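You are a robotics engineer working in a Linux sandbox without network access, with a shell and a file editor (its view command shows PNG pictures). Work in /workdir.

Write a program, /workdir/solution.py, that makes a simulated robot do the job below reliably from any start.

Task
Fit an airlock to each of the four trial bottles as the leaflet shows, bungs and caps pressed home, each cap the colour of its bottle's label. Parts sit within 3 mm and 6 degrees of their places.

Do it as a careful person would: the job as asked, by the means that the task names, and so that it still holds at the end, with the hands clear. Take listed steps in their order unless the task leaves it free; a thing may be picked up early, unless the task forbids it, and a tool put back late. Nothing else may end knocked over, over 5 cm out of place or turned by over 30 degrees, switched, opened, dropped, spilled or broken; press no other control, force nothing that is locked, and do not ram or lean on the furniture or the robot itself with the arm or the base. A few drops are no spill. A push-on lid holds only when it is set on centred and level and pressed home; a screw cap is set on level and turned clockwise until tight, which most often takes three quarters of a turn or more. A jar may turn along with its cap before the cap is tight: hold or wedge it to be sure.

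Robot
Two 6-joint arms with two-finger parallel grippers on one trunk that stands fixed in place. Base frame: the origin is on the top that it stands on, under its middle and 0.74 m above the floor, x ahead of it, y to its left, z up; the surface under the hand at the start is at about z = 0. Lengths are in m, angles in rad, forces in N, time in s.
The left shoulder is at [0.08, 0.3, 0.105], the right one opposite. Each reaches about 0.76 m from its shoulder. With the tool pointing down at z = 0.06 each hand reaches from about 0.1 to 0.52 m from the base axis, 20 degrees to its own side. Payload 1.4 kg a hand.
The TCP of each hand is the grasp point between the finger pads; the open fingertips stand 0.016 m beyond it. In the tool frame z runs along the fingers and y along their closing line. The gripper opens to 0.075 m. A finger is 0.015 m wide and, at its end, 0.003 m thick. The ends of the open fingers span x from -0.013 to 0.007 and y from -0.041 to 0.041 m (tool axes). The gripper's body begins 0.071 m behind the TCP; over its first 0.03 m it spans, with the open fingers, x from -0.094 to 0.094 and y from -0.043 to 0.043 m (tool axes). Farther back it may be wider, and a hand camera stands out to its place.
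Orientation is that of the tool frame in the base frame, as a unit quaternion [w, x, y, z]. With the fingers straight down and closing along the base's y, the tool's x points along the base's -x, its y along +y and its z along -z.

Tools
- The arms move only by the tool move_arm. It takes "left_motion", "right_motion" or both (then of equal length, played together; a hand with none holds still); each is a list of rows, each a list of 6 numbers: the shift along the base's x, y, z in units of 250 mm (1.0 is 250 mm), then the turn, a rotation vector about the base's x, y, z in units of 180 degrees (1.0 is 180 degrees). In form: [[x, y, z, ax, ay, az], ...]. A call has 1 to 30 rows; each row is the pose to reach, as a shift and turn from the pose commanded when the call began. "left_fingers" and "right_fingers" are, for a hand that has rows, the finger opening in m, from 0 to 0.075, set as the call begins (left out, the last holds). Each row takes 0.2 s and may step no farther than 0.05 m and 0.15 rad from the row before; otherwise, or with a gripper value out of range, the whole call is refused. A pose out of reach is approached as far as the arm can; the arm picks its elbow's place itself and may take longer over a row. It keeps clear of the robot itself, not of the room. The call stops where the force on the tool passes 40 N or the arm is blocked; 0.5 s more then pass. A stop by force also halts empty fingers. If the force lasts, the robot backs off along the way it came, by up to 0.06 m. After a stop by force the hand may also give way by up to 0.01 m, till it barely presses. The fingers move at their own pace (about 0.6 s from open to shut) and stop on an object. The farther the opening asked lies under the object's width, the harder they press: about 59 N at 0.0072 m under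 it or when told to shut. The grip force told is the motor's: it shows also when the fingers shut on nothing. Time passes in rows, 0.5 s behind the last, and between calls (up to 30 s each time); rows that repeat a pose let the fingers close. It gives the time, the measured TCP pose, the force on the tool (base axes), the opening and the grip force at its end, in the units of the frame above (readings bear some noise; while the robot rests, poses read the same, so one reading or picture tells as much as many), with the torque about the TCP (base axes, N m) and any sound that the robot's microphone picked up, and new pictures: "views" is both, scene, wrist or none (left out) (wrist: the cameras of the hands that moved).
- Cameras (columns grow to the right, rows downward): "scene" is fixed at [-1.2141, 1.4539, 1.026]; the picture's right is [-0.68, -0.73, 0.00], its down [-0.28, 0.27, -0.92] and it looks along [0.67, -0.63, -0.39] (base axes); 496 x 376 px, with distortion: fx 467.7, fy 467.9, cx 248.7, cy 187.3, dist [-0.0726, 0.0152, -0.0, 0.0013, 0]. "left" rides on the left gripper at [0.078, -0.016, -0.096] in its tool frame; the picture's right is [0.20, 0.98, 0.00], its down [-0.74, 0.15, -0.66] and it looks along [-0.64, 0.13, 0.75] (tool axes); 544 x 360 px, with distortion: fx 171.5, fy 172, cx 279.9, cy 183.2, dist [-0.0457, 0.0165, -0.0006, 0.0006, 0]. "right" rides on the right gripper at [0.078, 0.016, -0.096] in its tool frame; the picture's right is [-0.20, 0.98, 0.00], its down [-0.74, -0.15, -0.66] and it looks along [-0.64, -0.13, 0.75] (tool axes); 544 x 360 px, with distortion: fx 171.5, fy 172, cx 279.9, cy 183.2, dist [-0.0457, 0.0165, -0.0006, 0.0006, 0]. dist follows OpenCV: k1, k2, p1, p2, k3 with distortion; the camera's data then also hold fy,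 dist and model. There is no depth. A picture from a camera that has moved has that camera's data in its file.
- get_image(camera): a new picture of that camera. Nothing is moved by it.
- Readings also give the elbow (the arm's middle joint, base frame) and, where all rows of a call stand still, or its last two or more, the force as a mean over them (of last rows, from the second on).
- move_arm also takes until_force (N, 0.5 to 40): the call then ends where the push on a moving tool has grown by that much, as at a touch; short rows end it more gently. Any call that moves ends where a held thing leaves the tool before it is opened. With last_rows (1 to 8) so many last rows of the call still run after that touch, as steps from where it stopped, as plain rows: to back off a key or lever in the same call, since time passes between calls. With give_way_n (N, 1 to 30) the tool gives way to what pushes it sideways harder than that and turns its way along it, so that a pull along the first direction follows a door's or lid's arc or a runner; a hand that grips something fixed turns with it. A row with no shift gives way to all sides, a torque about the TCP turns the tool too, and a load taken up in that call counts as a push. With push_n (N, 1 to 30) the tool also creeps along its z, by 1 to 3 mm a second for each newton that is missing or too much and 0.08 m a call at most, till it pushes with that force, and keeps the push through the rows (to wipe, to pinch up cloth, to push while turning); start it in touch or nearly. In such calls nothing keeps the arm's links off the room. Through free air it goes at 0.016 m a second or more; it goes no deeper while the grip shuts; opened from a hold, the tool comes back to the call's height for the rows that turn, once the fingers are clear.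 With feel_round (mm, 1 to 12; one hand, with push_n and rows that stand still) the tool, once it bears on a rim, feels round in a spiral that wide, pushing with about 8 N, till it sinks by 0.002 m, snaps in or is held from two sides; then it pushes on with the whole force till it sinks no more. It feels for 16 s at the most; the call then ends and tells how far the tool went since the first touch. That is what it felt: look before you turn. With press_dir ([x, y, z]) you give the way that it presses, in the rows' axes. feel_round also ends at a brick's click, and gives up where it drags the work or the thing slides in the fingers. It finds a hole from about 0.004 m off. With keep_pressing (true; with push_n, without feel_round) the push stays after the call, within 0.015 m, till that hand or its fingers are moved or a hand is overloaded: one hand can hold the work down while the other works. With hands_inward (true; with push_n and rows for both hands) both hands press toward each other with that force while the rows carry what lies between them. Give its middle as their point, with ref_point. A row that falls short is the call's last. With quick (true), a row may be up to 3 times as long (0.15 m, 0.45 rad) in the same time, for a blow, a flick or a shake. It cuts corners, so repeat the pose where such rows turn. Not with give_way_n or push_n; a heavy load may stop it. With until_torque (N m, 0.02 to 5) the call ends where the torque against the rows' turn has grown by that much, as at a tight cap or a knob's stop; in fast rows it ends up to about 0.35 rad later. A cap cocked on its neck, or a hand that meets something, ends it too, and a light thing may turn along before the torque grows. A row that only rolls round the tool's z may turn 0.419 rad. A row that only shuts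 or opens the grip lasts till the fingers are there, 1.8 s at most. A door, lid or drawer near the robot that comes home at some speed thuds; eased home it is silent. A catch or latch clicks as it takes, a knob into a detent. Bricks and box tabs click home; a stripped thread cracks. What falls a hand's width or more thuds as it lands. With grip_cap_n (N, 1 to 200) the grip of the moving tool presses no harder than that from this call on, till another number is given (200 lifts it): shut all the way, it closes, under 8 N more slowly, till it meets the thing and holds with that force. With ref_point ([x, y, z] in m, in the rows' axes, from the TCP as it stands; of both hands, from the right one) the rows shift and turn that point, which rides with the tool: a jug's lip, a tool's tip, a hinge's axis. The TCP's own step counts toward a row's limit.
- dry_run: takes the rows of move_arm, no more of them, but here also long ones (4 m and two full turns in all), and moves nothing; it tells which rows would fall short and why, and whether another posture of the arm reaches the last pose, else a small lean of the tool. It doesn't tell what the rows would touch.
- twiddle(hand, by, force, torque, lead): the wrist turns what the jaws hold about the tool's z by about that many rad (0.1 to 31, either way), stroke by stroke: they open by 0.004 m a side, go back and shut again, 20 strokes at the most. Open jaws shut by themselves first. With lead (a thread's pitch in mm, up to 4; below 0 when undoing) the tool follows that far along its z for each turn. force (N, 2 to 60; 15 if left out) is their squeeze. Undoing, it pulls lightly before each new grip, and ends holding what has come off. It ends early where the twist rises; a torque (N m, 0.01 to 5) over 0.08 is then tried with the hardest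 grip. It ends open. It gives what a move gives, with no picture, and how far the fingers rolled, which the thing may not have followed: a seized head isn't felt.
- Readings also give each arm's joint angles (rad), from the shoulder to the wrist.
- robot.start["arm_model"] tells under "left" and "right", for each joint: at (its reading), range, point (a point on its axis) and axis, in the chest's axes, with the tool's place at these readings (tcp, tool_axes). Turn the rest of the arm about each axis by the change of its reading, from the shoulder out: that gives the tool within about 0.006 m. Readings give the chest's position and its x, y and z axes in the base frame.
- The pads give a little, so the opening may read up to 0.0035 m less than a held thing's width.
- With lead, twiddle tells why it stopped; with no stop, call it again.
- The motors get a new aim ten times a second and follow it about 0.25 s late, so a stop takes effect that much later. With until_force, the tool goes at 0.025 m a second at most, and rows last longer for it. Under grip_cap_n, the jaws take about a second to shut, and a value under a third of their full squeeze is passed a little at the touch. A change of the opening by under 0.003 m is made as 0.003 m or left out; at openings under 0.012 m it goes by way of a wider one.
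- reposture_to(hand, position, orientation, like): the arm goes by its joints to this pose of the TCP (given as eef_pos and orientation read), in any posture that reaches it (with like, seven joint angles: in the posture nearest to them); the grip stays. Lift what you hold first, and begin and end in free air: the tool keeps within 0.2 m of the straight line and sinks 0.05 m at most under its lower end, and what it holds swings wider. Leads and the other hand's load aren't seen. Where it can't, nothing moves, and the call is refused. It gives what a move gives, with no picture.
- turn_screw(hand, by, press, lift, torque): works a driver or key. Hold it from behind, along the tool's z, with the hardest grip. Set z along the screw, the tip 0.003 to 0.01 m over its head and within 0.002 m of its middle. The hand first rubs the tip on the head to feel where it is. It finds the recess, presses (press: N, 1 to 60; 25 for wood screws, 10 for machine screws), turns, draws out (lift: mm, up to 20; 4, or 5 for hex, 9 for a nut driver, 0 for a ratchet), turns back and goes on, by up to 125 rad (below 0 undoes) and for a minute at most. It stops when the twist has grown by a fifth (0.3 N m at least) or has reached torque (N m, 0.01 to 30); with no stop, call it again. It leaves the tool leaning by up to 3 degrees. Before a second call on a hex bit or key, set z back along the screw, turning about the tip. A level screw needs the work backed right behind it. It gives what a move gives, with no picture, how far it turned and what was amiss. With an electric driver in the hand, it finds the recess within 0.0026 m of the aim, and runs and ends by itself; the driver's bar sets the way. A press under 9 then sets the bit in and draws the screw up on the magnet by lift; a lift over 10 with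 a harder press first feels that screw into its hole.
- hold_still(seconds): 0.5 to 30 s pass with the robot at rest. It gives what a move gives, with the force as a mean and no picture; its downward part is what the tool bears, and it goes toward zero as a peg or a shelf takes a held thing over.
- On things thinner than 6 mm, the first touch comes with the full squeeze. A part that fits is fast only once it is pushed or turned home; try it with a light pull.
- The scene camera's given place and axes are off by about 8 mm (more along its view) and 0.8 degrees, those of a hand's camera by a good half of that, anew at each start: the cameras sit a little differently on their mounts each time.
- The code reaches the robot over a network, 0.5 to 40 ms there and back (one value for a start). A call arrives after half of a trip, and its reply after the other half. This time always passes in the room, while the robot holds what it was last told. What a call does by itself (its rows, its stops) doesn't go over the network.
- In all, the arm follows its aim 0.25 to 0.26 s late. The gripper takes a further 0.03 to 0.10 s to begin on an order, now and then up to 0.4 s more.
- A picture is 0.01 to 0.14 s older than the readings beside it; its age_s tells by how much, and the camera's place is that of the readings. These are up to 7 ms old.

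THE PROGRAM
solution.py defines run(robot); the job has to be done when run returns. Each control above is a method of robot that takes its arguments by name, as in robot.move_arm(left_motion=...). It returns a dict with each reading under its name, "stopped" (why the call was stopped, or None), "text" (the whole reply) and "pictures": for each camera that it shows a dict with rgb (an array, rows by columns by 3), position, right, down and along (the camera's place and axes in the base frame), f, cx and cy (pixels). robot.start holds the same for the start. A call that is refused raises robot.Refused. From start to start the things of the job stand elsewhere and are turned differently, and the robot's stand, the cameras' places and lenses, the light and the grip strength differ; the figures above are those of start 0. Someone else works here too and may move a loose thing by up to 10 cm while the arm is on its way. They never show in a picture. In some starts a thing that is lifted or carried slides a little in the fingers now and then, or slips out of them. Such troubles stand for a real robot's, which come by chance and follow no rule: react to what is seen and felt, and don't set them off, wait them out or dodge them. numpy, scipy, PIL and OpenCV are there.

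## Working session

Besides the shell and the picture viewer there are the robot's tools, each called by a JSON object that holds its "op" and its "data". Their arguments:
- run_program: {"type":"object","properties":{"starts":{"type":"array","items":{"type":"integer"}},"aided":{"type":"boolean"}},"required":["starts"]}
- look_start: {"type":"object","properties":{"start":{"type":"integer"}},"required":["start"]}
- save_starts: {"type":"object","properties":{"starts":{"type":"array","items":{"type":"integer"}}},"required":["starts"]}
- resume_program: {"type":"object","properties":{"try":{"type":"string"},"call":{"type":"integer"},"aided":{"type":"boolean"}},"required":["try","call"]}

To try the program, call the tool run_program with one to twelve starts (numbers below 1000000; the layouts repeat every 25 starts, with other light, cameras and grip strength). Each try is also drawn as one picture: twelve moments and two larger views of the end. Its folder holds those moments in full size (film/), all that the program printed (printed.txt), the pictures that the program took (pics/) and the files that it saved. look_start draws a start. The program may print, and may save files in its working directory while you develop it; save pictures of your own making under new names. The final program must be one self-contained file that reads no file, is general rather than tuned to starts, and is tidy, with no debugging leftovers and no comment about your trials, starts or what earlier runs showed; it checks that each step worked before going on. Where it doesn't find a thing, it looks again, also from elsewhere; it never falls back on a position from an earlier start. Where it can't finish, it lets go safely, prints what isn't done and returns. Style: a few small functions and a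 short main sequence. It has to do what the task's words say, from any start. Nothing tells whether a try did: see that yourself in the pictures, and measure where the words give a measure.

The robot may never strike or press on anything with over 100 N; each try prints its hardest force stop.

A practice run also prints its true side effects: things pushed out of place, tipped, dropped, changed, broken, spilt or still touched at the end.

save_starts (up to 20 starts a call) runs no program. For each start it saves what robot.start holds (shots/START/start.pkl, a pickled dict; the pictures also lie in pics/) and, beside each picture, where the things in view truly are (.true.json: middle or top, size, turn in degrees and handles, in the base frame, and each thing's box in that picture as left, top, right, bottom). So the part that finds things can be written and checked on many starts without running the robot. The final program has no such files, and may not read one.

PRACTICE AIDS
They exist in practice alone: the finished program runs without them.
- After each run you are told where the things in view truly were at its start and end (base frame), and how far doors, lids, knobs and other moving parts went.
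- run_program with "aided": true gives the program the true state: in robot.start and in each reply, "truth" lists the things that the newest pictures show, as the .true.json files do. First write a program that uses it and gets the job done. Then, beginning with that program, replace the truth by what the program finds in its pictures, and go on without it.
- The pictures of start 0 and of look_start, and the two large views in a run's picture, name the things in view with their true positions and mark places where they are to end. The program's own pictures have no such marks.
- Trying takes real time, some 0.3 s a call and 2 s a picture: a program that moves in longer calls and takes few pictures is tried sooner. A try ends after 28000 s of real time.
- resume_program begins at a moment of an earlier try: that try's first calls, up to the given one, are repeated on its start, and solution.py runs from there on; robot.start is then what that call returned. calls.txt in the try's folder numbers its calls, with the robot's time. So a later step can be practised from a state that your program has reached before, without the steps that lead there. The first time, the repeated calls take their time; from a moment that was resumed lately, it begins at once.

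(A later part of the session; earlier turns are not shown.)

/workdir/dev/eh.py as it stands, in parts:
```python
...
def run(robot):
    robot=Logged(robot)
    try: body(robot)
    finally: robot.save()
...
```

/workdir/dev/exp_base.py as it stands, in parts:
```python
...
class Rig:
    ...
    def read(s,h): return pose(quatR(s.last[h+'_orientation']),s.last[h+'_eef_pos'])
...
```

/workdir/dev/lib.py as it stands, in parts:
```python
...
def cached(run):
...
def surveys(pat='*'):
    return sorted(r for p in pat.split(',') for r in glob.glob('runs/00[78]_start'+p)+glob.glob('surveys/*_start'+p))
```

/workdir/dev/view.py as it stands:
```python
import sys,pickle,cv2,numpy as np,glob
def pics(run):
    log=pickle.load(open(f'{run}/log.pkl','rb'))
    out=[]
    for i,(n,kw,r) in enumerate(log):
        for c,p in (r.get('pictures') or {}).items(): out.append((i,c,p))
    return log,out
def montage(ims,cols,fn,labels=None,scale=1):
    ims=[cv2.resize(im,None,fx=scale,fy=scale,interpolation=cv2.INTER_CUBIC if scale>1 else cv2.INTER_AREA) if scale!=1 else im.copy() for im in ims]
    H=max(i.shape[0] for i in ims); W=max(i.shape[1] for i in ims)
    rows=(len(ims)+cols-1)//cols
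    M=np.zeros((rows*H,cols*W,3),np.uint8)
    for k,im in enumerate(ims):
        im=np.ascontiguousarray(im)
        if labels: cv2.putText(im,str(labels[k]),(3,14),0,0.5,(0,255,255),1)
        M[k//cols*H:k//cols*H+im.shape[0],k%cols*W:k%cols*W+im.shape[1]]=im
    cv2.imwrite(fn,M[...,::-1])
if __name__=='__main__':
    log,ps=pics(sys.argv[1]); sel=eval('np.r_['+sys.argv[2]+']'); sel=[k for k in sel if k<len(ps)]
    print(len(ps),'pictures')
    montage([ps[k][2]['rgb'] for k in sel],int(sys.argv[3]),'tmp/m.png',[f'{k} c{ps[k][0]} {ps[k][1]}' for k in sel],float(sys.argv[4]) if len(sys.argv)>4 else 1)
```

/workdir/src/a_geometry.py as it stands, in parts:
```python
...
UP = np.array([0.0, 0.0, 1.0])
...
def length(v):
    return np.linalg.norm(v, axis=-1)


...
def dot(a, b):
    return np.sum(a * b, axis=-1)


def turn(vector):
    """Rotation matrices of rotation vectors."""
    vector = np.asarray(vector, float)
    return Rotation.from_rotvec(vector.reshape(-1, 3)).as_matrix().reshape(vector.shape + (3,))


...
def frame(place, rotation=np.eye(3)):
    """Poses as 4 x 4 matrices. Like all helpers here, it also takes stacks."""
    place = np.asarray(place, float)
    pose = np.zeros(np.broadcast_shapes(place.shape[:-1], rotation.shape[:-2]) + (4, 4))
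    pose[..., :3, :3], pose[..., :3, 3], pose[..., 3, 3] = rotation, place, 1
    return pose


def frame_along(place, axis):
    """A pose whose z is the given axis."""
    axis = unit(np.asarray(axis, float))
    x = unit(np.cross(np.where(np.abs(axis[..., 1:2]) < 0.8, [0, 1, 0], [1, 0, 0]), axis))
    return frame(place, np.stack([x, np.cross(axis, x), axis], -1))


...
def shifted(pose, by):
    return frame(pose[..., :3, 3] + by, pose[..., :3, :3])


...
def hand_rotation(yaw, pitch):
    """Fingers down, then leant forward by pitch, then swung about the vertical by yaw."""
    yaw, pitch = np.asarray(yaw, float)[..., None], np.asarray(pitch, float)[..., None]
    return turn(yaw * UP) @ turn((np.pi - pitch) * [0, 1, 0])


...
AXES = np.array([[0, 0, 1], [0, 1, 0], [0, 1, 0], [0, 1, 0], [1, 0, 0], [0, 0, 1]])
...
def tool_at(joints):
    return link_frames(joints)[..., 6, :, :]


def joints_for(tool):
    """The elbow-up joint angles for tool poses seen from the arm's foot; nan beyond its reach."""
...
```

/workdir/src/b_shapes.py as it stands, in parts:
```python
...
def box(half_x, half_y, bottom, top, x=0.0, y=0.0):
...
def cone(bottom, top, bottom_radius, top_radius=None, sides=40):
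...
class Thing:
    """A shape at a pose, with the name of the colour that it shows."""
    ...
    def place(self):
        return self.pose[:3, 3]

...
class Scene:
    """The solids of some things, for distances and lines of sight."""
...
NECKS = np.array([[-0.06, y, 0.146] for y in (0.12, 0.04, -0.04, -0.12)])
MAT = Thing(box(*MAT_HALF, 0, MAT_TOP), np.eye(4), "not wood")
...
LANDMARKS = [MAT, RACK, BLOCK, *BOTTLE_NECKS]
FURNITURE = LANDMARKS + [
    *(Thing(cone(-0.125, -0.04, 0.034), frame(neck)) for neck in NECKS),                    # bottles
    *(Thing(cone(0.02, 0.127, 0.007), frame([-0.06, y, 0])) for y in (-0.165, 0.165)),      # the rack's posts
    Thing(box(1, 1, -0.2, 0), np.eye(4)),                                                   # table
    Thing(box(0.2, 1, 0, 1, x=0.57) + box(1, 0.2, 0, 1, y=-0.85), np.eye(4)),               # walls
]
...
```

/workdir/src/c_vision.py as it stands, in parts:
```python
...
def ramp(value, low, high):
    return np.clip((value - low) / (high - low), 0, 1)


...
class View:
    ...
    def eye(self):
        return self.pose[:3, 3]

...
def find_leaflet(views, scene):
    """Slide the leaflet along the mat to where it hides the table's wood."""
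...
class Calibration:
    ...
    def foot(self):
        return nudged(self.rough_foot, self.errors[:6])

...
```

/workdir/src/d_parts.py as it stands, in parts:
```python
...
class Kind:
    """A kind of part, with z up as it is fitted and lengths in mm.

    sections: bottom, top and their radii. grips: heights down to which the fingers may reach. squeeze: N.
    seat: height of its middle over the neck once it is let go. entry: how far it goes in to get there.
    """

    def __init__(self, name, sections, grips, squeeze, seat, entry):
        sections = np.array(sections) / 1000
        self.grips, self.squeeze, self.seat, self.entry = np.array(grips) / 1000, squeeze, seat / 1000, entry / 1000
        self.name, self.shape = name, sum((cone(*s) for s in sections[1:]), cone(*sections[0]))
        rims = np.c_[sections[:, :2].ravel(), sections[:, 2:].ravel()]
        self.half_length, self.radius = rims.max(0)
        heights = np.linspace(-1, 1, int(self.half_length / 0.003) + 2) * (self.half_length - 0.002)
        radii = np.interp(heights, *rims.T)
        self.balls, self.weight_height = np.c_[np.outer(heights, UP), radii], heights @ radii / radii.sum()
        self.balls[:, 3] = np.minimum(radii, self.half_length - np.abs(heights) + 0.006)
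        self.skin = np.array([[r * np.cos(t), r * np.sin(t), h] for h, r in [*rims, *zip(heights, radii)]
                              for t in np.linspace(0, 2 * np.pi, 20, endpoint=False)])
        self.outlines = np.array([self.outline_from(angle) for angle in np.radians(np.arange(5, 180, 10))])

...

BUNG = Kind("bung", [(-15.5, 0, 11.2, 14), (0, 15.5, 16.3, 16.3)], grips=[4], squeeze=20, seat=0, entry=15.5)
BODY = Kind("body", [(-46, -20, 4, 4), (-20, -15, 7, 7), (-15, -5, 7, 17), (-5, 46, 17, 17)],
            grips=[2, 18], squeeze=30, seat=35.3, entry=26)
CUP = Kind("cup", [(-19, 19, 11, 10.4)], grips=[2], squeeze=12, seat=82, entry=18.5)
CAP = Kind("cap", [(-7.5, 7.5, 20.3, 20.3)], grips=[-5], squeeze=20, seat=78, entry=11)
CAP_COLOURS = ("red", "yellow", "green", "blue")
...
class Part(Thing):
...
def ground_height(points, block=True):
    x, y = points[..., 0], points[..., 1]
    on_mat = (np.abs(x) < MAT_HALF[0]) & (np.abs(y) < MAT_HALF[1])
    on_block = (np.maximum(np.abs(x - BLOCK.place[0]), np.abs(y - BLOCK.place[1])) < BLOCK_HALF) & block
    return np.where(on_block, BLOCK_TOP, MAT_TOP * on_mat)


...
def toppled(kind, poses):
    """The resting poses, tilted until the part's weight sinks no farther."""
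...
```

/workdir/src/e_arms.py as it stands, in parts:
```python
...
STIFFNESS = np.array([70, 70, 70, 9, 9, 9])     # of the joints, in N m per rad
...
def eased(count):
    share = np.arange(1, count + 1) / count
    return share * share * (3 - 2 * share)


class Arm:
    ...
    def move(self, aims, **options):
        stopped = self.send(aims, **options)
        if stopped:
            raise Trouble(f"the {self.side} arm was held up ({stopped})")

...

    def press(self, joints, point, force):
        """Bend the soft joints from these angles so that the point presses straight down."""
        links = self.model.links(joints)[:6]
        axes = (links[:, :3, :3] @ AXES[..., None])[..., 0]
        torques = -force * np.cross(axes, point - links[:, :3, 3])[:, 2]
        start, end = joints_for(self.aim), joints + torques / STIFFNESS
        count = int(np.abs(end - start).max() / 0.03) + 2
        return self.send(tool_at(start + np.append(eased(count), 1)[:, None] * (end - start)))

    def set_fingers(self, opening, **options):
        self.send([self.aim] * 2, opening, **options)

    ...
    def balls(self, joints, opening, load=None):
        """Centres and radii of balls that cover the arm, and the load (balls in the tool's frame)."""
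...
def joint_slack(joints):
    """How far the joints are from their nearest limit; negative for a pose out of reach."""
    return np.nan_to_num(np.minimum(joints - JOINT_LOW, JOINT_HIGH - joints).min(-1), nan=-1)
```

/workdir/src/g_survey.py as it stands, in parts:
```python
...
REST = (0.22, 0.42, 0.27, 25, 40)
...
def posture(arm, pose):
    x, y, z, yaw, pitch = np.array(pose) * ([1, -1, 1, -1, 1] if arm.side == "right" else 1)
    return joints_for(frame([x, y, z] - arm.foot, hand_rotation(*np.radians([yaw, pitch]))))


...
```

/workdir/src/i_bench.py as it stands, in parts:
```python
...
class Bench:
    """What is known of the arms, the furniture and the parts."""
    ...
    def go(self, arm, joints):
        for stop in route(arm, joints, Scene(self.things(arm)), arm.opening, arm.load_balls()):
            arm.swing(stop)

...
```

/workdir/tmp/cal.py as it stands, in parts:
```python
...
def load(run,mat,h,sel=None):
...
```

```bash
cd /workdir; cat dev/eh.py dev/lib.py dev/tail_log.py
```

```text
def show(arm,tag):
    print(f'{tag:10s} c{arm.robot.n} part',arm.held()[0].place*1000 if arm.load else arm.tool[:3,3]*1000,'tilt',arm.load.axis[:2]*57.3 if arm.load else '','F',force(arm),f'w {arm.opening*1000:.1f} g {gripf(arm):.0f}')
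def snap_in_hand(bench,arm,views,sp=(.003,.001,.003,.03,.1,.03)):
    part=arm.held()[0]; R=np.kron(np.eye(2),arm.tool[:3,:3])
    snap_to_edges(part,views,bench.things(arm),R@np.diag(np.array(sp)**-2.)@R.T)
    old=arm.grip; arm.grip=inverse(arm.tool)@part.pose; print('  grip change',step_between(old,arm.grip)*SC,true_near(bench,part))
def take(bench,move):
    arm,part=move.arm,move.part
    bench.go(arm,arm.model.joints(shifted(part.pose@move.grasp,LIFT*UP))); arm.set_fingers(2*(part.kind.radius+ROOM))
    view=bench.look(arm); print('  before',true_near(bench,part))
    w=view_weights(bench.views,part.place,Scene(FURNITURE))
    snap_to_ground(part,[view]+[bench.views[i] for i in np.argsort(-w)[:3]],bench.things(arm,part)); print('  after ',true_near(bench,part))
    tool=part.pose@move.grasp
    arm.glide(shifted(tool,.006*UP)); arm.settle(tool); show(arm,'at part')
    bench.loose.remove(part); arm.load,arm.grip=part,inverse(arm.tool)@part.pose
    arm.send([arm.aim]*7,0,grip_cap_n=part.kind.squeeze); show(arm,'closed')
    arm.grip[1,3]=0
    arm.glide(shifted(arm.tool,LIFT*UP)); show(arm,'lifted')
    snap_in_hand(bench,arm,[bench.look(arm)])
def down_of(arm):
    return unit(tool_at(arm.model.joints(shifted(arm.tool,-0.01*UP)))[:3,3]-arm.reading[:3,3])
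def placing_tool(arm,move,part_place):
    "tool pose that puts the held part upright at the place, near the planned hand rotation"
    rot=(move.goal@move.placing)[:3,:3]; axis=rot@arm.grip[:3,2]
    rot=turn(np.cross(axis,UP))@rot
    return frame(part_place-rot@arm.grip[:3,3],rot)
def run(robot):
    robot=Logged(robot)
    try: body(robot)
    finally: robot.save()
def approach(bench,move):
    arm,kind=move.arm,move.part.kind; top=move.goal[:3,3]+kind.entry*UP
    bench.go(arm,arm.model.joints(placing_tool(arm,move,top+.015*UP))); show(arm,'above')
    snap_in_hand(bench,arm,[bench.look(arm)])
    arm.glide(placing_tool(arm,move,top+.008*UP)); arm.settle(placing_tool(arm,move,top+.004*UP)); show(arm,'settled')
    snap_in_hand(bench,arm,[bench.look(arm)])
    arm.settle(placing_tool(arm,move,top+.004*UP)); show(arm,'settled')
    checkpoint(bench,move); print('cp',arm.robot.n)
def lower(bench,move,step=.004):
    arm,kind=move.arm,move.part.kind
    for k in range(int((kind.entry+.008)/step)+1):
        arm.send([shifted(arm.aim,step*down_of(arm))]*2); show(arm,'down')
        if force(arm)[2]>5: break
def push(bench,move,forces=(8,13,18,23,28)):
    arm=move.arm; q=arm.joints; pt=arm.held()[0].place; arm.heard=''
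    for f in forces:
        arm.press(q,pt,f); show(arm,f'push {f} {arm.heard}')
        if arm.heard: break
    arm.press(q,pt,0); show(arm,'relaxed')
def release(bench,move):
    arm=move.arm; part=arm.load
    arm.set_fingers(2*part.kind.radius+ROOM*1.5); arm.load=None
    part.pose=move.goal; bench.fitted.append(part); bench.back_off(arm); bench.look(arm); print('released',true_near(bench,part))
def choose(bench,kind,goal,colour=None):
    moves=[best_move(bench,p,goal,kind.entry+.02) for p in bench.loose if p.kind is kind and colour in(None,p.colour)]
    print([m and (m.arm.side,round(m.merit,2),round(m.part.axis[2],1)) for m in moves])
    move=max([m for m in moves if m],key=lambda m:m.merit)
    print('pitch',np.degrees(np.arccos(-move.grasp[2,2])).round(),move.grasp[:3,3]*1000); return move
import sys,pickle,glob,time,os
sys.path.insert(0,'/workdir/dev')
from view import pics,montage
for _f in sorted(glob.glob('/workdir/src/[a-y]_*.py')): exec(compile(open(_f).read(),_f,'exec'))
np.set_printoptions(precision=2,suppress=True,linewidth=190)
SC=np.r_[[1000]*3,[57.3]*3]
def read_pose(r,h): return frame(np.array(r[h+'_eef_pos'])-[.06,.3 if h=='left' else -.3,0],Rotation.from_quat(np.roll(r[h+'_orientation'],-1)).as_matrix())
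def cam_of(p,h): return frame(p['position']-[.06,.3 if h=='left' else -.3,0],Rotation.from_matrix(np.array([p['right'],p['down'],p['along']]).T).as_matrix())
def draw(view,things,scene,sc=2,col=(0,255,0)):
    im=cv2.resize(view.image.clip(0,255).astype(np.uint8),None,fx=sc,fy=sc,interpolation=cv2.INTER_CUBIC)
    for t in things:
        for u in outline(view,t,scene)[1]:
            x,y=((u+.5)*sc-.5).round().astype(int); im[y,x]=col
            if sc<3: im[y,min(x+1,im.shape[1]-1)]=col
    return im
class Replay:
    "Arms and calibrated survey views from a logged run"
    def __init__(s,run,n=11):
        s.name=run; s.log=pickle.load(open(run+'/log.pkl','rb')); s.start=s.log[0][2]; s.Refused=KeyError
        s.arms={h:Arm(s,h) for h in('left','right')}; s.views={h:[] for h in s.arms}; s.truth={}
        for i,(name,kw,r) in enumerate(s.log):
            if 'time' in r and 'left_eef_pos' in r:
                for a in s.arms.values(): a.take(r)
            if all(len(v)>=n for v in s.views.values()): break
            for t in r.get('truth',[]): s.truth[tuple(t['centre'])]=t
            if name=='get_image' and kw['camera']!='scene':
                s.r=r; s.views[kw['camera']].append(s.arms[kw['camera']].look())
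        s.at=i
    def get_image(s,camera): return s.r
    def calibrate(s):
        for h,a in s.arms.items():
            a.model.find_board(s.views[h]); a.model.fit(s.views[h],Scene(FURNITURE),[28,22,16,12,9,6,4,3,2,2])
        return s
def true_parts(R):
    "truth in the board frame: kind, colour, centre, tilt, yaw"
    lay=int(R.name.split('start')[-1])%25; T=dict(R.truth)
    for f in glob.glob(f'/workdir/shots/{lay}/pics/*.true.json'):
        import json; j=json.load(open(f)); j=j if isinstance(j,list) else j.get('things',j)
        for t in j: T.setdefault(tuple(t['centre']),t)
    a=R.arms['left']; m=a.foot-a.model.foot[:3,3]; mat=np.array([min((.305,.355),key=lambda x:abs(x-m[0])),min((-.05,0,.05),key=lambda y:abs(y-m[1])),0])
    for t in T.values():
        if t['name']=='black work board': mat=np.array([*t['centre'][:2],0])
    out=[]
    for t in T.values():
        k=t['name'].split()[-1]; c=np.array(t['centre'])-mat
        if k in('bung','body','cup','cap') and not any(o[0]==k and length(o[2]-c)<.005 for o in out): out.append((k,t['name'].split()[0] if k=='cap' else k,c,t['tilt'],t['yaw']))
    return out
def prepared(run):
    R=Replay(run).calibrate(); S=Scene(FURNITURE)
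    for h in R.views:
        c=table_colour(R.views[h],S)
        for v in R.views[h]: v.table_colour=c
    R.all=R.views['left']+R.views['right']; return R
def jacobian(q):
    T=tool_at(q); return np.array([step_between(T,tool_at(q+1e-5*e))/1e-5 for e in np.eye(6)]).T
def chain(*parts):
    out=[]
    for run,n in parts:
        log=pickle.load(open(f'runs/{run}/log.pkl','rb')); out+=log[(1 if out else 0):(n+1 if n else None)]
    return out
def cached(run):
    "views (calibrated), truth list, models of a survey run"
    fn='cache/'+os.path.basename(run)+'.pkl'
    if not os.path.exists(fn):
        R=prepared(run); V=[{**v.__dict__,'image':v.image.astype(np.float16),'maps':{}} for v in R.all]
        pickle.dump((V,true_parts(R),{h:a.model.__dict__ for h,a in R.arms.items()},{k:R.start[k] for k in R.start if k!='truth'}),open(fn,'wb'))
    V,P,M,start=pickle.load(open(fn,'rb')); views=[]
    for d in V: v=View.__new__(View); v.__dict__=d; v.image=v.image.astype(np.float32); views.append(v)
    return views,P,M,start
def surveys(pat='*'):
    return sorted(r for p in pat.split(',') for r in glob.glob('runs/00[78]_start'+p)+glob.glob('surveys/*_start'+p))


import pickle, time, os, glob
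np.set_printoptions(precision=1,suppress=True,linewidth=190)
SC=np.r_[[1000]*3,[57.3]*3]
class Logged:
    def __init__(s,robot):
        s.robot=robot; s.start=robot.start; s.Refused=robot.Refused; s.log=[('start',{},robot.start)]; s.last=robot.start; s.truth=robot.start.get('truth',[]); s.base=0
    def __getattr__(s,name):
        def call(**kw):
            r=getattr(s.robot,name)(**kw); s.log.append((name,kw,r))
            if 'time' in r: s.last=r
            if r.get('truth'): s.truth=r['truth']
            return r
        return call
    @property
    def n(s): return s.base+len(s.log)-1
    def save(s): pickle.dump(s.log,open('log.pkl','wb'))
class _P(pickle.Pickler):
    def persistent_id(s,o):
        if isinstance(o,Logged): return 'robot'
        if isinstance(o,type) and globals().get(o.__name__) is o: return o.__name__
        if isinstance(o,Kind): return o.name.upper()
        if isinstance(o,np.ndarray) and o.dtype==np.float32 and o.shape==(360,544): return 'map'
def checkpoint(bench,extra=None):
    robot=bench.arms[0].robot; keep=[(v,v.image) for v in bench.views]
    for v,im in keep: v.image=im.astype(np.float16)
    _P(open(f'cp{robot.n}.pkl','wb')).dump((bench,extra))
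    for v,im in keep: v.image=im
def restore(robot,run,n):
    class U(pickle.Unpickler):
        def persistent_load(s,k): return robot if k=='robot' else None if k=='map' else globals()[k]
    bench,extra=U(open(f'/workdir/runs/{run}/cp{n}.pkl','rb')).load()
    if robot is not None: robot.base=n
    for v in bench.views: v.maps={}; v.image=v.image.astype(np.float32)
    return bench,extra
def board_origin(bench):
    a=bench.arms[0]; m=a.foot-a.model.foot[:3,3]
    return np.array([min((.305,.355),key=lambda x:abs(x-m[0])),min((-.05,0,.05),key=lambda y:abs(y-m[1])),0])
def true_near(bench,part):
    "error (mm) of the part's place against the newest truth, true tilt, own tilt"
    T=[t for t in bench.arms[0].robot.truth if t['name'].endswith(part.kind.name)]
    if not T: return None
    o=board_origin(bench); t=min(T,key=lambda t:length(np.array(t['centre'])-o-part.place))
    return f"err {(part.place+o-t['centre'])*1000} tilt {np.degrees(np.arccos(part.axis[2].clip(-1,1))):.1f}/{t['tilt']} true {(np.array(t['centre'])-o)*1000}"
def force(arm): r=arm.robot.last; return np.array(r[arm.side+'_wrist_force'])
def gripf(arm): return arm.robot.last[arm.side+'_gripper_force']
```

View /workdir/start0/pics/000_scene.png

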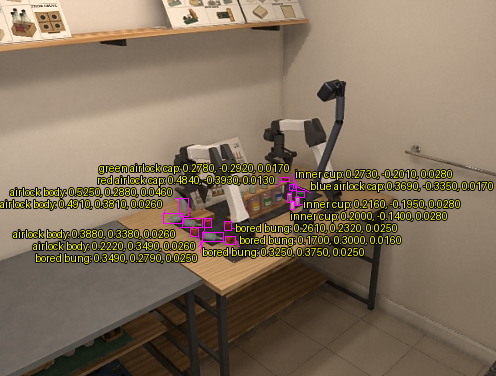

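```bash
cd /workdir; ls runs cache; ls runs/017_start100 runs/017_start100/pics | head -40; cat tmp/det.py; cat dev/view.py; cat dev/e12.py
```

```text
cache:
007_start100.pkl
007_start101.pkl
007_start103.pkl
007_start105.pkl
008_start102.pkl
008_start104.pkl
008_start106.pkl
008_start107.pkl
008_start108.pkl
008_start109.pkl
008_start110.pkl
008_start111.pkl
008_start112.pkl
008_start113.pkl
008_start114.pkl
008_start115.pkl
det100.pkl
det101.pkl
det102.pkl
det103.pkl
det104.pkl
det105.pkl
det106.pkl
det107.pkl
det108.pkl
det109.pkl
det110.pkl
det111.pkl
det112.pkl
det113.pkl
det114.pkl
det115.pkl

runs:
002_start1
004_start2
005_start1
005_start10
005_start21
006_start2
007_start100
007_start101
007_start103
007_start105
008_start102
008_start104
008_start106
008_start107
008_start108
008_start109
008_start110
008_start111
008_start112
008_start113
008_start114
008_start115
009_start100
010_start100
011_start100
012_start100
013_start100
014_start100
015_start100
016_start100
017_start100
018_start100
runs/017_start100:
calls.txt
film
film.png
log.pkl
pics
printed.txt
solution.py

runs/017_start100/pics:
192_right.json
192_right.png
197_right.json
197_right.png
207_right.json
207_right.png
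import os; os.environ['OMP_NUM_THREADS']=os.environ['OPENBLAS_NUM_THREADS']='1'
import sys; sys.path.insert(0,'dev')
from lib import *
from multiprocessing import Pool
def one(run):
    cv2.setNumThreads(1); views,P,M,_=cached(run); t=time.time(); fx=FURNITURE+[find_leaflet(views,Scene(FURNITURE))]
    F=find_parts(ALL_PARTS,views,fx,[]); W=list(ALL_PARTS); [W.remove((p.kind,p.colour)) for p in F]; F+=find_parts(W,views,fx,F); s=''; lo={}; used=[]
    pickle.dump([(p.kind.name,p.colour,p.pose) for p in F],open('cache/det'+run[-3:]+'.pkl','wb'))
    for k,c,c0,tilt,yaw in P:
        f=[p for p in F if p.colour==c]; p=min(f,key=lambda p:length(p.place-c0)) if f else None
        if p is None or length(p.place-c0)>.02:
            q=Part(globals()[k.upper()],frame(c0),c); sc=refine(q,rough_poses(q.kind,c0),views,Scene(fx))
            s+=f' MISSED {c} {(c0*1000).round()} t{tilt} (local {sc:.2f} e{length(q.place-c0)*1000:.0f});'; continue
        used.append(p); tl=np.degrees(np.arccos(p.axis[2].clip(-1,1))); e=length(p.place-c0)*1000; lo[k]=min(lo.get(k,9),p.score)
        if e>3.5 or (abs(tl-tilt) if k in('bung','body') or FLIP else min(abs(tl-tilt),abs(180-tl-tilt)))>7: s+=f' {c} {(c0*1000).round()} e{e:.0f} t{tilt}/{tl:.0f};'
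    s+=''.join(f' EXTRA {p.colour} {(p.place*1000).round()} {p.score:.2f};' for p in F if p not in used)
    return f'{run[-3:]} {time.time()-t:.0f}s leaf {fx[-1].place[1]*1000:.0f} min '+' '.join(f'{lo.get(k,0):.2f}' for k in('bung','body','cup','cap'))+s
FLIP=len(sys.argv)>2
if __name__=='__main__':
    for s in Pool(2).imap(one,surveys(sys.argv[1])): print(s,flush=True)
import sys,pickle,cv2,numpy as np,glob
def pics(run):
    log=pickle.load(open(f'{run}/log.pkl','rb'))
    out=[]
    for i,(n,kw,r) in enumerate(log):
        for c,p in (r.get('pictures') or {}).items(): out.append((i,c,p))
    return log,out
def montage(ims,cols,fn,labels=None,scale=1):
    ims=[cv2.resize(im,None,fx=scale,fy=scale,interpolation=cv2.INTER_CUBIC if scale>1 else cv2.INTER_AREA) if scale!=1 else im.copy() for im in ims]
    H=max(i.shape[0] for i in ims); W=max(i.shape[1] for i in ims)
    rows=(len(ims)+cols-1)//cols
    M=np.zeros((rows*H,cols*W,3),np.uint8)
    for k,im in enumerate(ims):
        im=np.ascontiguousarray(im)
        if labels: cv2.putText(im,str(labels[k]),(3,14),0,0.5,(0,255,255),1)
        M[k//cols*H:k//cols*H+im.shape[0],k%cols*W:k%cols*W+im.shape[1]]=im
    cv2.imwrite(fn,M[...,::-1])
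if __name__=='__main__':
    log,ps=pics(sys.argv[1]); sel=eval('np.r_['+sys.argv[2]+']'); sel=[k for k in sel if k<len(ps)]
    print(len(ps),'pictures')
    montage([ps[k][2]['rgb'] for k in sel],int(sys.argv[3]),'tmp/m.png',[f'{k} c{ps[k][0]} {ps[k][1]}' for k in sel],float(sys.argv[4]) if len(sys.argv)>4 else 1)
def body(robot):
    bench,_=restore(robot,'014_start100',159); bench.fitted=[p for p in bench.fitted]
    for p in bench.loose:
        if p.colour=='green': p.pose=frame([-.077,-.292,.0165])
    move=choose(bench,CAP,frame(NECKS[3]+CAP.seat*UP),'green'); take(bench,move); approach(bench,move); arm=move.arm
    top=move.goal[:3,3]+CAP.entry*UP
    for d in ([0,1],[1,0]):
        s=''
        for o in (0,1.5,-1.5,3,-3,4.5,-4.5):
            off=np.r_[np.array(d)*o/1000,0]; arm.settle(placing_tool(arm,move,top+off+.004*UP)); p0=arm.held()[0].place.copy()
            arm.send([shifted(arm.aim,k*.0025*down_of(arm)) for k in range(1,9)]); p=arm.held()[0].place
            s+=f' {((p0-top)@np.r_[d,0])*1000:.1f}>{((p-top)@np.r_[d,0])*1000:.1f}:{p[2]*1000:.0f}/{force(arm)[2]:.0f}'
            arm.glide(placing_tool(arm,move,np.r_[p[:2],top[2]+.007]))
        print(d,s,arm.heard); bench.look(arm); print(true_near(bench,arm.held()[0]))
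    snap_in_hand(bench,arm,[bench.look(arm)]); arm.settle(placing_tool(arm,move,top+.004*UP))
    lower(bench,move); bench.look(move.arm); print(true_near(bench,move.part))
    push(bench,move); release(bench,move); checkpoint(bench); print('cp',robot.n)
```

```bash
cd /workdir; python3 dev/view.py runs/007_start100 '3,6,9,10,14,17,20,21' 2 1; python3 - <<'P'
import sys; sys.path.insert(0,'dev')
from lib import *
for n in range(100,116):
    D=pickle.load(open(f'cache/det{n}.pkl','rb'))
    print(n,' '.join(f"{c[:4]}({p[0,3]*1000:.0f},{p[1,3]*1000:.0f},{np.degrees(np.arccos(p[2,2])):.0f})" for k,c,p in sorted(D,key=lambda d:d[0])))
P
```

```text
25 pictures
100 body(33,338,90) body(-133,350,90) body(136,381,90) body(172,288,0) bung(-186,299,90) bung(-95,232,0) bung(-30,375,0) bung(-5,279,0) yell(-78,-387,20) gree(-77,-293,0) red(129,-392,165) blue(13,-334,0) cup(-82,-201,180) cup(-157,-139,180) cup(17,-250,180) cup(-140,-194,180)
101 body(-7,278,90) body(-28,358,90) body(144,392,0) bung(137,331,0) bung(-136,358,0) bung(66,359,0) bung(-57,307,0) yell(-159,-137,9) red(-38,-279,0) gree(-108,-291,0) blue(37,-237,0) cup(-50,-395,76) cup(111,-350,180) cup(187,-284,91) cup(159,-364,174)
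102 body(-36,273,90) body(7,353,90) body(41,225,0) body(175,257,90) bung(-134,349,0) bung(104,355,0) bung(-143,205,0) bung(-137,127,0) yell(170,-329,18) gree(-149,-126,0) blue(-50,-300,0) red(56,-300,0) cup(79,-360,180) cup(2,-373,180) cup(150,-399,77) cup(-128,-354,180)
103 body(-17,298,90) body(-150,217,90) body(98,334,90) body(170,272,0) bung(-94,220,0) bung(34,408,0) bung(-84,402,72) bung(-133,377,0) yell(-24,-366,0) gree(168,-265,18) blue(-41,-228,180) red(45,-327,0) cup(62,-403,91) cup(59,-268,180) cup(-100,-315,180) cup(-114,-408,180)
104 body(-102,273,90) body(-19,233,90) body(62,385,100) body(127,344,90) bung(-120,375,0) bung(-30,401,72) bung(-178,247,72) bung(-22,314,0) yell(-155,-166,11) gree(64,-386,20) red(-18,-359,0) blue(-121,-286,0) cup(39,-288,180) cup(-38,-275,180) cup(108,-325,180) cup(182,-261,91)
105 body(-114,367,90) body(-20,367,90) body(112,224,0) body(3,258,67) bung(-73,264,0) bung(105,373,0) bung(-14,287,0) bung(190,375,72) gree(-109,-360,180) yell(97,-392,164) red(22,-231,0) blue(109,-326,0) cup(100,-267,180) cup(38,-364,180) cup(-70,-300,180) cup(-138,-156,180)
106 body(-50,358,90) body(-141,367,90) body(142,319,90) body(-178,231,90) bung(8,399,72) bung(61,410,90) bung(-155,112,0) bung(-26,241,0) yell(-112,-371,0) gree(129,-346,0) red(112,-224,180) blue(49,-303,0) cup(32,-239,180) cup(-69,-273,180) cup(-46,-229,180) cup(-139,-114,180)
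107 body(-34,236,90) body(-149,365,90) body(66,356,90) body(112,225,0) bung(-73,325,0) bung(111,350,0) bung(-96,248,0) bung(183,256,72) gree(156,-284,1) yell(57,-358,0) blue(-130,-280,0) red(-146,-176,0) cup(52,-238,180) cup(-80,-348,180) cup(-158,-113,179) cup(-127,-234,180)
108 body(117,375,90) body(-180,247,90) body(213,369,90) body(42,391,0) bung(-51,395,0) bung(-136,283,0) bung(-120,344,0) bung(-31,302,0) blue(146,-337,0) gree(131,-234,0) yell(-118,-318,0) red(42,-361,0) cup(-28,-369,180) cup(-156,-132,180) cup(-112,-228,180) cup(-34,-249,180)
109 body(-27,363,90) body(120,353,90) body(-99,375,90) body(213,319,90) bung(18,440,180) bung(-130,258,0) bung(-70,233,0) bung(-60,301,0) yell(-6,-355,0) gree(-107,-361,0) red(17,-276,0) blue(102,-287,0) cup(93,-365,180) cup(-151,102,180) cup(-36,-264,180) cup(-189,-116,91)
110 body(-82,238,90) body(42,343,90) body(-167,250,0) body(112,224,0) bung(-102,369,0) bung(-17,369,0) bung(87,413,90) bung(186,313,90) yell(15,-396,14) gree(107,-244,0) red(-51,-333,0) blue(39,-253,0) cup(95,-372,180) cup(-127,-347,180) cup(-110,-406,180) cup(-83,-210,180)
111 body(-95,321,90) body(-33,307,90) body(187,313,90) body(158,483,90) bung(-69,403,72) bung(-14,248,0) bung(178,259,72) bung(-189,106,90) yell(98,-231,0) red(169,-327,16) gree(99,-347,0) blue(-15,-318,0) cup(-71,-402,91) cup(-129,-407,91) cup(-63,-235,180) cup(-134,-114,180)
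112 body(-148,169,90) body(132,361,90) body(-169,261,0) body(166,259,0) bung(-135,354,0) bung(3,290,0) bung(-18,364,0) bung(50,360,0) yell(-102,-220,0) gree(53,-357,0) red(45,-227,180) blue(-33,-293,0) cup(138,-351,180) cup(-87,-360,180) cup(-112,-314,180) cup(-141,-125,180)
113 body(-45,295,90) body(22,398,90) body(92,474,90) body(-105,364,90) bung(158,334,0) bung(-44,397,72) bung(-58,219,0) bung(-139,102,0) yell(117,-249,0) gree(-21,-292,0) red(-166,-155,20) blue(157,-353,180) cup(-47,-353,180) cup(106,-379,180) cup(-141,-211,180) cup(-131,-303,180)
114 body(-150,223,90) body(-24,346,90) body(37,333,90) body(-111,392,0) bung(-182,138,72) bung(119,369,0) bung(-149,297,0) bung(-27,258,0) yell(35,-260,0) gree(-40,-276,0) blue(118,-369,0) red(112,-285,180) cup(43,-399,87) cup(-27,-336,180) cup(54,-330,180) cup(-179,-212,97)
115 body(-48,223,90) body(120,391,0) body(226,333,90) body(114,225,0) bung(-136,402,72) bung(-155,148,0) bung(-42,345,0) bung(60,334,0) yell(-112,-364,0) gree(-148,-170,0) blue(37,-361,0) red(14,-267,0) cup(-48,-314,180) cup(-122,-306,180) cup(-113,-239,180) cup(-184,-117,91)
```

View /workdir/tmp/m.png

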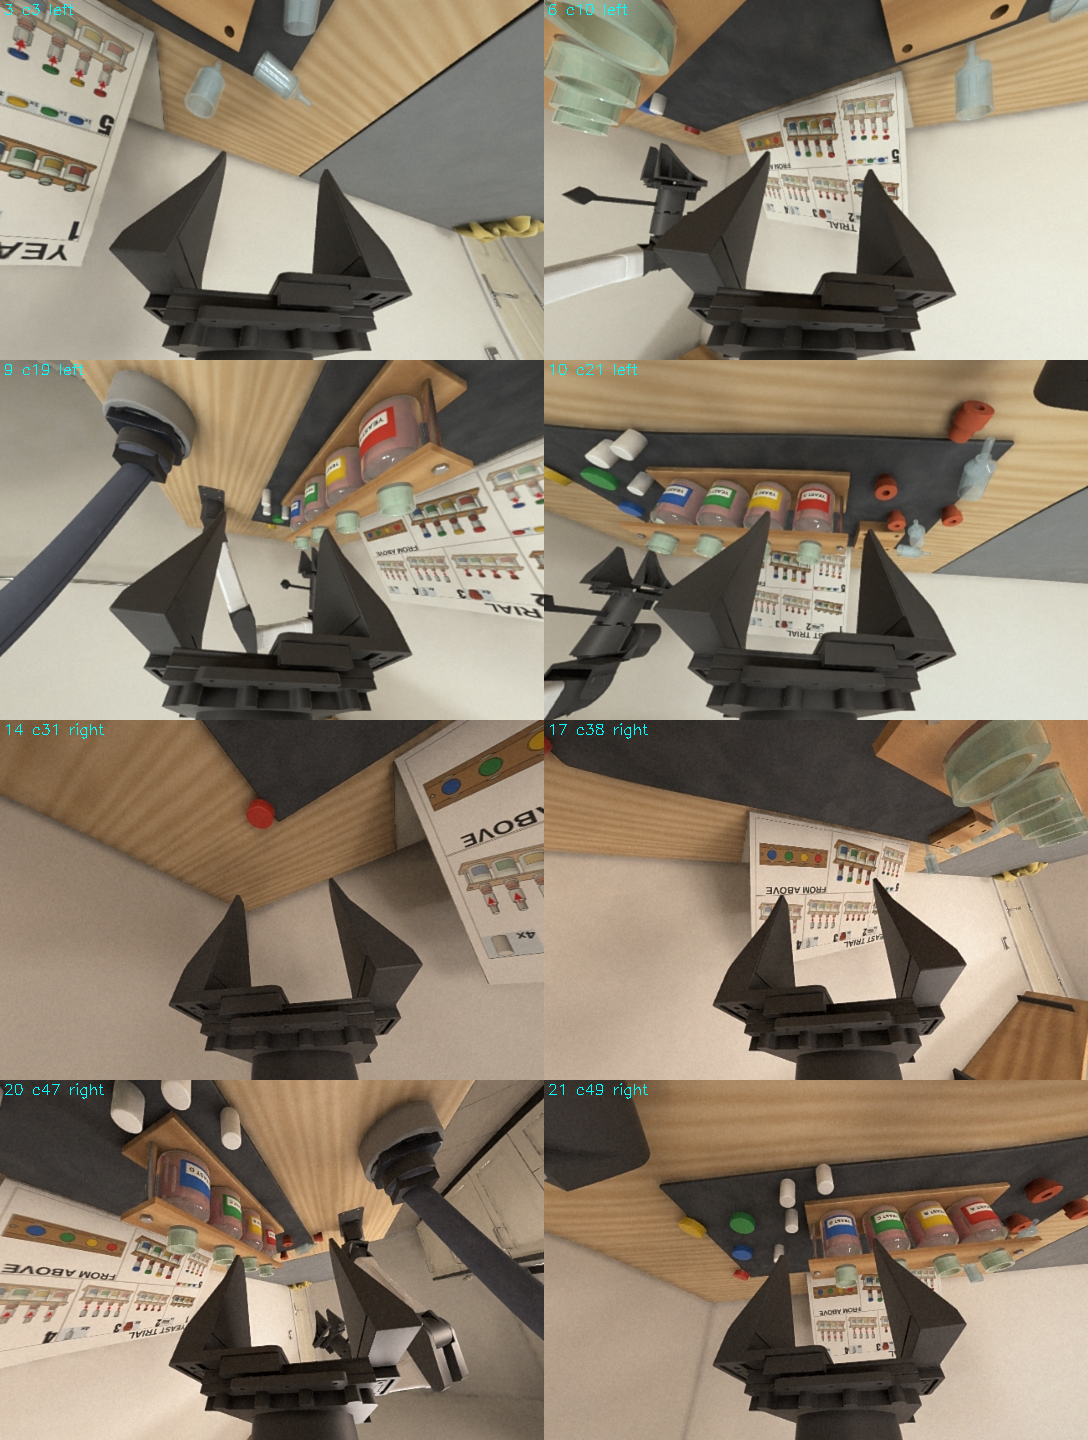

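```bash
cd /workdir; python3 - <<'P'
import sys; sys.path.insert(0,'dev')
from lib import *
log=pickle.load(open('runs/018_start100/log.pkl','rb'))
for n,k,r in log:
    if n=='get_image': print([x for x in r]); print(r['text'][:300]); break
P
cat > src/h_grasps.py <<'P'
# ---------------------------------------------------------------------------- choosing grasps

YAWS = np.radians(np.arange(-180, 180, 10))
PITCHES = np.radians([*range(-140, 0, 10), *range(0, 60, 5), *range(60, 141, 10)])
LIFT, ROOM = 0.04, 0.006
FINGERTIP = np.array([[0.007, 0, 0.013], [-0.006, 0, 0.013]])


def grasps(kind):
    """Tool poses in the part's frame, by hold and by yaw about its axis, and how good each hold is."""
    pitch, low, depth = (a.ravel() for a in np.meshgrid(PITCHES, kind.grips, [0.003, 0.007]))
    pinch = np.c_[np.full_like(depth, -0.001), 0 * depth, depth]
    down = np.c_[np.sin(pitch), 0 * pitch, np.cos(pitch)]
    height = low + dot(FINGERTIP[:, None] - pinch, down).max(0)
    poses = frame(height[:, None, None] * UP, hand_rotation(YAWS, pitch[:, None])) @ frame(-pinch)[:, None]
    return poses, 1 - 0.15 * (depth > 0.005) - 0.1 * (low > kind.grips[0]) - 0.2 * np.abs(np.abs(pitch) - 0.5)


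def comfort(arm, tools, kind, scene, force=0):
    """From 0 to 1: how far the arm is from its limits and from other things, at each pose and above it."""
    joints = arm.model.joints(shifted(tools[..., None, :, :], np.linspace(0, LIFT, 3)[:, None] * UP))
    ease = ramp(joint_slack(joints).min(-1), 0.03, 0.2) * ramp(np.abs(tools[..., 2, 1]), 0.8, 0)
    able = ease > 0
    if able.any():
        pressing = arm.bent(joints[able, 0], tools[able, :3, 3], force)
        centres, radii = arm.balls(joints[able], 2 * (kind.radius + ROOM))
        gaps = scene.gaps(centres, radii)
        room = (gaps / np.clip(0.5 * radii, 0.002, 0.012)).min((-1, -2))
        ease[able] *= ramp(room, 0.2, 1.2) * ramp(joint_slack(pressing), -0.15, 0.05) * (0.7 + 10 * gaps.mean((-1, -2)))
    return ease


class Stop:
    """A pose for a part, with the comfort of each arm's grasps there."""

    def __init__(self, bench, kind, pose, obstacles, force=0):
        self.pose, (self.grasps, self.liking), scene = pose, grasps(kind), Scene(obstacles)
        self.ease = np.array([comfort(arm, pose @ self.grasps, kind, scene, force) for arm in bench.arms])


class Move:
    """The best way for either arm to bring a part from one stop to another."""

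    def __init__(self, bench, part, start, end):
        merits = np.sqrt(start.ease.max(2) * end.ease.max(2)) * start.liking
        side, hold = np.unravel_index(merits.argmax(), merits.shape)
        self.merit, self.arm, self.part, self.goal = merits.max(), bench.arms[side], part, end.pose
        self.grasp = start.grasps[hold, start.ease[side, hold].argmax()]


def spare_poses(kind, near, obstacles):
    """Ways to lay the part down, or to stand it up, at a few roomy and level spots near a place."""
    spots = np.mgrid[-0.25:0.13:0.015, -0.48:0.46:0.015, 0:1].reshape(3, -1).T
    spots[:, 2] = ground_height(spots)
    ring = (kind.half_length + 0.015) * turn(YAWS[:, None] * UP)[:, 0]
    spots = spots[np.ptp(ground_height(spots[:, None] + ring), axis=1) == 0]
    merit, chosen = Scene(obstacles).gaps(spots + 0.09 * UP, 0.06) - 0.05 * length(spots - near), []
    merit += 2 * Scene([thing for thing in obstacles if thing not in (MAT, TABLE)]).gaps(spots, kind.half_length + 0.02)
    for _ in range(3):
        chosen.append(spots[merit.argmax()])
        merit[length(spots - chosen[-1]) < 0.1] = -1
    axes = np.vstack([turn(YAWS[::4, None] * UP)[:, 0]] + [UP] * (kind is not BODY))
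    return toppled(kind, frame_along(np.array(chosen)[:, None], axes).reshape(-1, 4, 4))


def plan(bench, parts, goal, obstacles):
    """The best first move for one of the parts: to the goal, or to where it can be taken better."""
    def others(part):
        return [thing for thing in obstacles if thing is not part]

    kind = parts[0].kind
    end = Stop(bench, kind, goal, obstacles, kind.push)
    starts = {part: Stop(bench, kind, part.pose, others(part)) for part in parts}
    best = max((Move(bench, part, start, end) for part, start in starts.items()), key=lambda move: move.merit)
    if best.merit < 0.35:
        part = max(parts, key=lambda part: starts[part].ease.max())
        for pose in spare_poses(kind, part.place, others(part)):
            stop = Stop(bench, kind, pose, others(part))
            first = Move(bench, part, starts[part], stop)
            first.merit *= 0.01 + 0.8 * Move(bench, part, stop, end).merit
            best = max(best, first, key=lambda move: move.merit)
    return best
P
python3 - <<'P'
import re
p='/workdir/src/e_arms.py'; s=open(p).read()
old=s[s.index('    def press(self'):s.index('    def set_fingers')]
new='''    def bent(self, joints, point, force):
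        """The aim that makes the soft joints, at these angles, press the point straight down."""
        links = self.model.links(joints)[..., :6, :, :]
        axes = (links[..., :3, :3] @ AXES[..., None])[..., 0]
        return joints - force * np.cross(axes, point[..., None, :] - links[..., :3, 3])[..., 2] / STIFFNESS

    def press(self, joints, point, force):
        start, end = joints_for(self.aim), self.bent(joints, point, force)
        count = int(np.abs(end - start).max() / 0.03) + 2
        self.move(tool_at(start + np.append(eased(count), 1)[:, None] * (end - start)))

'''
s=s.replace(old,new); open(p,'w').write(s)
p='/workdir/src/b_shapes.py'; s=open(p).read()
s=s.replace('''    Thing(box(1, 1, -0.2, 0), np.eye(4)),                                                   # table
''','').replace('''FURNITURE = LANDMARKS + [
''','''TABLE = Thing(box(1, 1, -0.2, 0), np.eye(4))
FURNITURE = LANDMARKS + [
    TABLE,
''')
open(p,'w').write(s)
p='/workdir/src/d_parts.py'; s=open(p).read()
s=s.replace('''    sections: bottom, top and their radii. grips: heights down to which the fingers may reach. squeeze: N.
    seat: height of its middle over the neck once it is let go. entry: how far it goes in to get there.
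''','''    sections: bottom, top and their radii. grips: heights down to which the fingers may reach.
    seat: height of its middle over the neck as it is let go. entry: how far it goes in to get there.
    squeeze and push: the forces, in N, to hold it and to bring it home.
''').replace('''grips, squeeze, seat, entry):''','''grips, seat, entry, squeeze, push):''').replace('''        self.grips, self.squeeze, self.seat, self.entry = np.array(grips) / 1000, squeeze, seat / 1000, entry / 1000
''','''        self.grips, self.seat, self.entry = np.array(grips) / 1000, seat / 1000, entry / 1000
        self.squeeze, self.push = squeeze, push
''').replace('grips=[4], squeeze=20, seat=0, entry=15.5)','\n            grips=[4], seat=0, entry=15.5, squeeze=20, push=25)').replace('grips=[2, 18], squeeze=30, seat=35.3, entry=26)','grips=[2, 18], seat=35.3, entry=26, squeeze=30, push=12)').replace('grips=[2], squeeze=12, seat=82, entry=18.5)','grips=[2], seat=82, entry=18.5, squeeze=12, push=0)').replace('grips=[-5], squeeze=20, seat=78, entry=11)','grips=[-5], seat=78, entry=11, squeeze=20, push=25)').replace('], \n','],\n')
open(p,'w').write(s)
P
cat >> dev/lib.py <<'P'
def offline_bench(run):
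    "a Bench with a survey's calibration and detected parts, arms at REST"
    views,P,M,start=cached(run)
    class R: pass
    R.start=start; b=Bench(R)
    for a in b.arms:
        a.model.__dict__=M[a.side]; a.joints=posture(a,REST); foot=a.model.foot[:3,3]*[1,1,0]
        b.fixtures+=[Thing(cone(0,.15,.055)+box(.045,.105,0,.025),frame(foot)),Thing(cone(0,.9,.04),frame(foot-a.foot))]
    b.fixtures.append(find_leaflet(views,Scene(FURNITURE))); b.views=views
    for k,c,p in pickle.load(open('cache/det'+run[-3:]+'.pkl','rb')):
        if k in('cup','cap') and p[2,2]<-.5: p=frame_along(p[:3,3],-p[:3,2])
        b.loose.append(Part(globals()[k.upper()],p,c))
    return b
P
cat > tmp/plan.py <<'P'
import os; os.environ['OMP_NUM_THREADS']=os.environ['OPENBLAS_NUM_THREADS']='1'
import sys; sys.path.insert(0,'dev')
from lib import *
from multiprocessing import Pool
def one(run):
    b=offline_bench(run); s=''; t=time.time()
    for kind in (BUNG,BODY,CUP,CAP):
        s+=' |'
        for i in (3,2,1,0):
            goal=frame(NECKS[i]+kind.seat*UP); col=CAP_COLOURS[i] if kind is CAP else kind.name
            for k in range(3):
                parts=[p for p in b.loose if p.colour==col]
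                if not parts: break
                m=plan(b,parts,goal,b.fixtures+b.loose+b.fitted)
                pit=np.degrees(np.arctan2(-m.grasp[2,0],-m.grasp[2,2]))
                s+=f' {m.arm.side[0]}{pit:.0f}:{m.merit*100:.0f}'
                if m.merit==0: s+=f'{(m.part.place*1000).round()}'; m.part.pose=goal
                else: m.part.pose=m.goal
                if m.goal is goal or m.merit==0:
                    b.loose.remove(m.part)
                    if kind is not CUP: b.fitted.append(m.part)
                    break
                s+='>'
    return f'{run[-3:]} {time.time()-t:.0f}s'+s
if __name__=='__main__':
    for s in Pool(2).imap(one,surveys(sys.argv[1])): print(s,flush=True)
P
python3 tmp/plan.py '*'
```

```text
['stopped', 'text', 'taken', 'truth', 'pictures']
taken
100 3s | l35:97 l30:99 l30:98 l-110:13> l-50:91 | l40:96 l-60:87 l80:81 l90:68 | r35:97 r35:97 r40:95 r45:93 | r35:96 r35:96 r35:95 r45:92
101 2s | l30:99 l30:99 l30:99 l30:98 | l30:99 l-50:91 l100:43 | r35:97 r40:95 r90:62 r-80:27> r70:54 | r35:96 r35:96 r40:94 l40:95
103 3s | l30:99 l30:99 l30:98 l45:88 | l30:99 l-50:91 l90:58 l-70:33 | r35:97 r40:95 r45:93 r90:62 | r35:96 r45:92 r40:94 r50:72
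105 3s | r30:99 l30:99 l90:76 l-140:0[-14. 287.  24.] | l45:94 l-60:86 l35:69 l-80:49 | r40:95 r35:97 r35:97 r40:95 | r35:96 r35:96 r35:95 r40:94
102 3s | l30:99 l30:99 l-30:98 l-30:98 | l40:96 l-60:85 l-60:88 l120:37> l-60:88 | r35:97 r35:97 r40:95 r70:82 | r35:96 r35:96 r35:96 r45:92
104 4s | l40:95 l30:99 l35:94 l-40:86 | r-50:92 l70:84 l100:59 l-100:55> l-50:92 | r40:95 r35:97 r40:95 r-60:14 | r35:96 r35:94 r35:91 r40:94
106 5s | l30:99 l30:99 l60:80 l90:63 | l60:88 l80:79 l-110:12> l55:90 l-140:0[142. 319.  26.] | r35:97 r35:97 r40:95 l40:95 | r30:98 r35:96 r40:94 r30:75> l40:94
107 4s | l30:99 l30:99 l30:98 l100:34> l-50:91 | l30:99 l-50:87 l90:78 l-110:51> l-50:90 | r40:95 l35:97 l35:97 l45:93 | r35:96 r35:96 r40:94 l30:97
108 5s | l30:99 l30:99 l30:99 l30:99 | l35:98 l-60:85 l120:48> l-60:88 l-120:43> l55:90 | r35:97 l35:97 l35:96 l45:93 | r35:96 r35:96 r40:94 r50:79
109 4s | l30:99 l30:99 l30:99 l-140:0[ 18. 440.  15.] | l-50:92 l-50:91 l80:81 l110:48> l50:91 | r35:97 l35:97 l35:97 l-60:48 | r35:96 r35:96 r40:94 r50:71
110 4s | l40:95 l30:99 l-60:87 l110:50> l60:87 | r30:99 l35:98 l90:75 l-110:52> l-50:92 | r35:97 r35:97 r35:97 r40:95 | r35:96 r35:96 r35:96 r40:94
111 3s | l30:98 l50:88 l90:37 l100:36> l70:84 | l80:81 l70:85 l100:74 l90:54 | r35:97 r35:96 r60:72 r80:54 | r35:96 r35:96 r35:96 r40:94
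112 2s | l35:97 l30:99 l30:98 l-30:80 | r35:98 l30:99 l-50:67 l70:63 | r40:95 r35:97 r35:97 r40:95 | r35:96 r35:96 r35:93 r35:96
113 2s | l30:99 l-30:98 l35:97 l70:83 | l-50:91 l55:90 l-60:85 l70:80 | r35:97 l35:97 l35:97 l50:92 | r35:96 r35:96 r40:94 l35:69
114 4s | l30:99 l30:99 l30:99 l-40:93 | l35:98 l80:74 r-60:50 l-140:0[ 37. 333.  26.] | r35:97 r40:95 r55:73 r-110:32> r60:72 | r35:96 r35:96 r40:94 r50:60
115 5s | r30:99 l30:99 l30:98 l45:88 | l40:96 l30:99 l120:48> l-60:88 l-100:44> l-50:92 | r35:97 r35:97 r40:95 r-110:31> r70:69 | r35:96 r35:96 r35:96 r45:92
```

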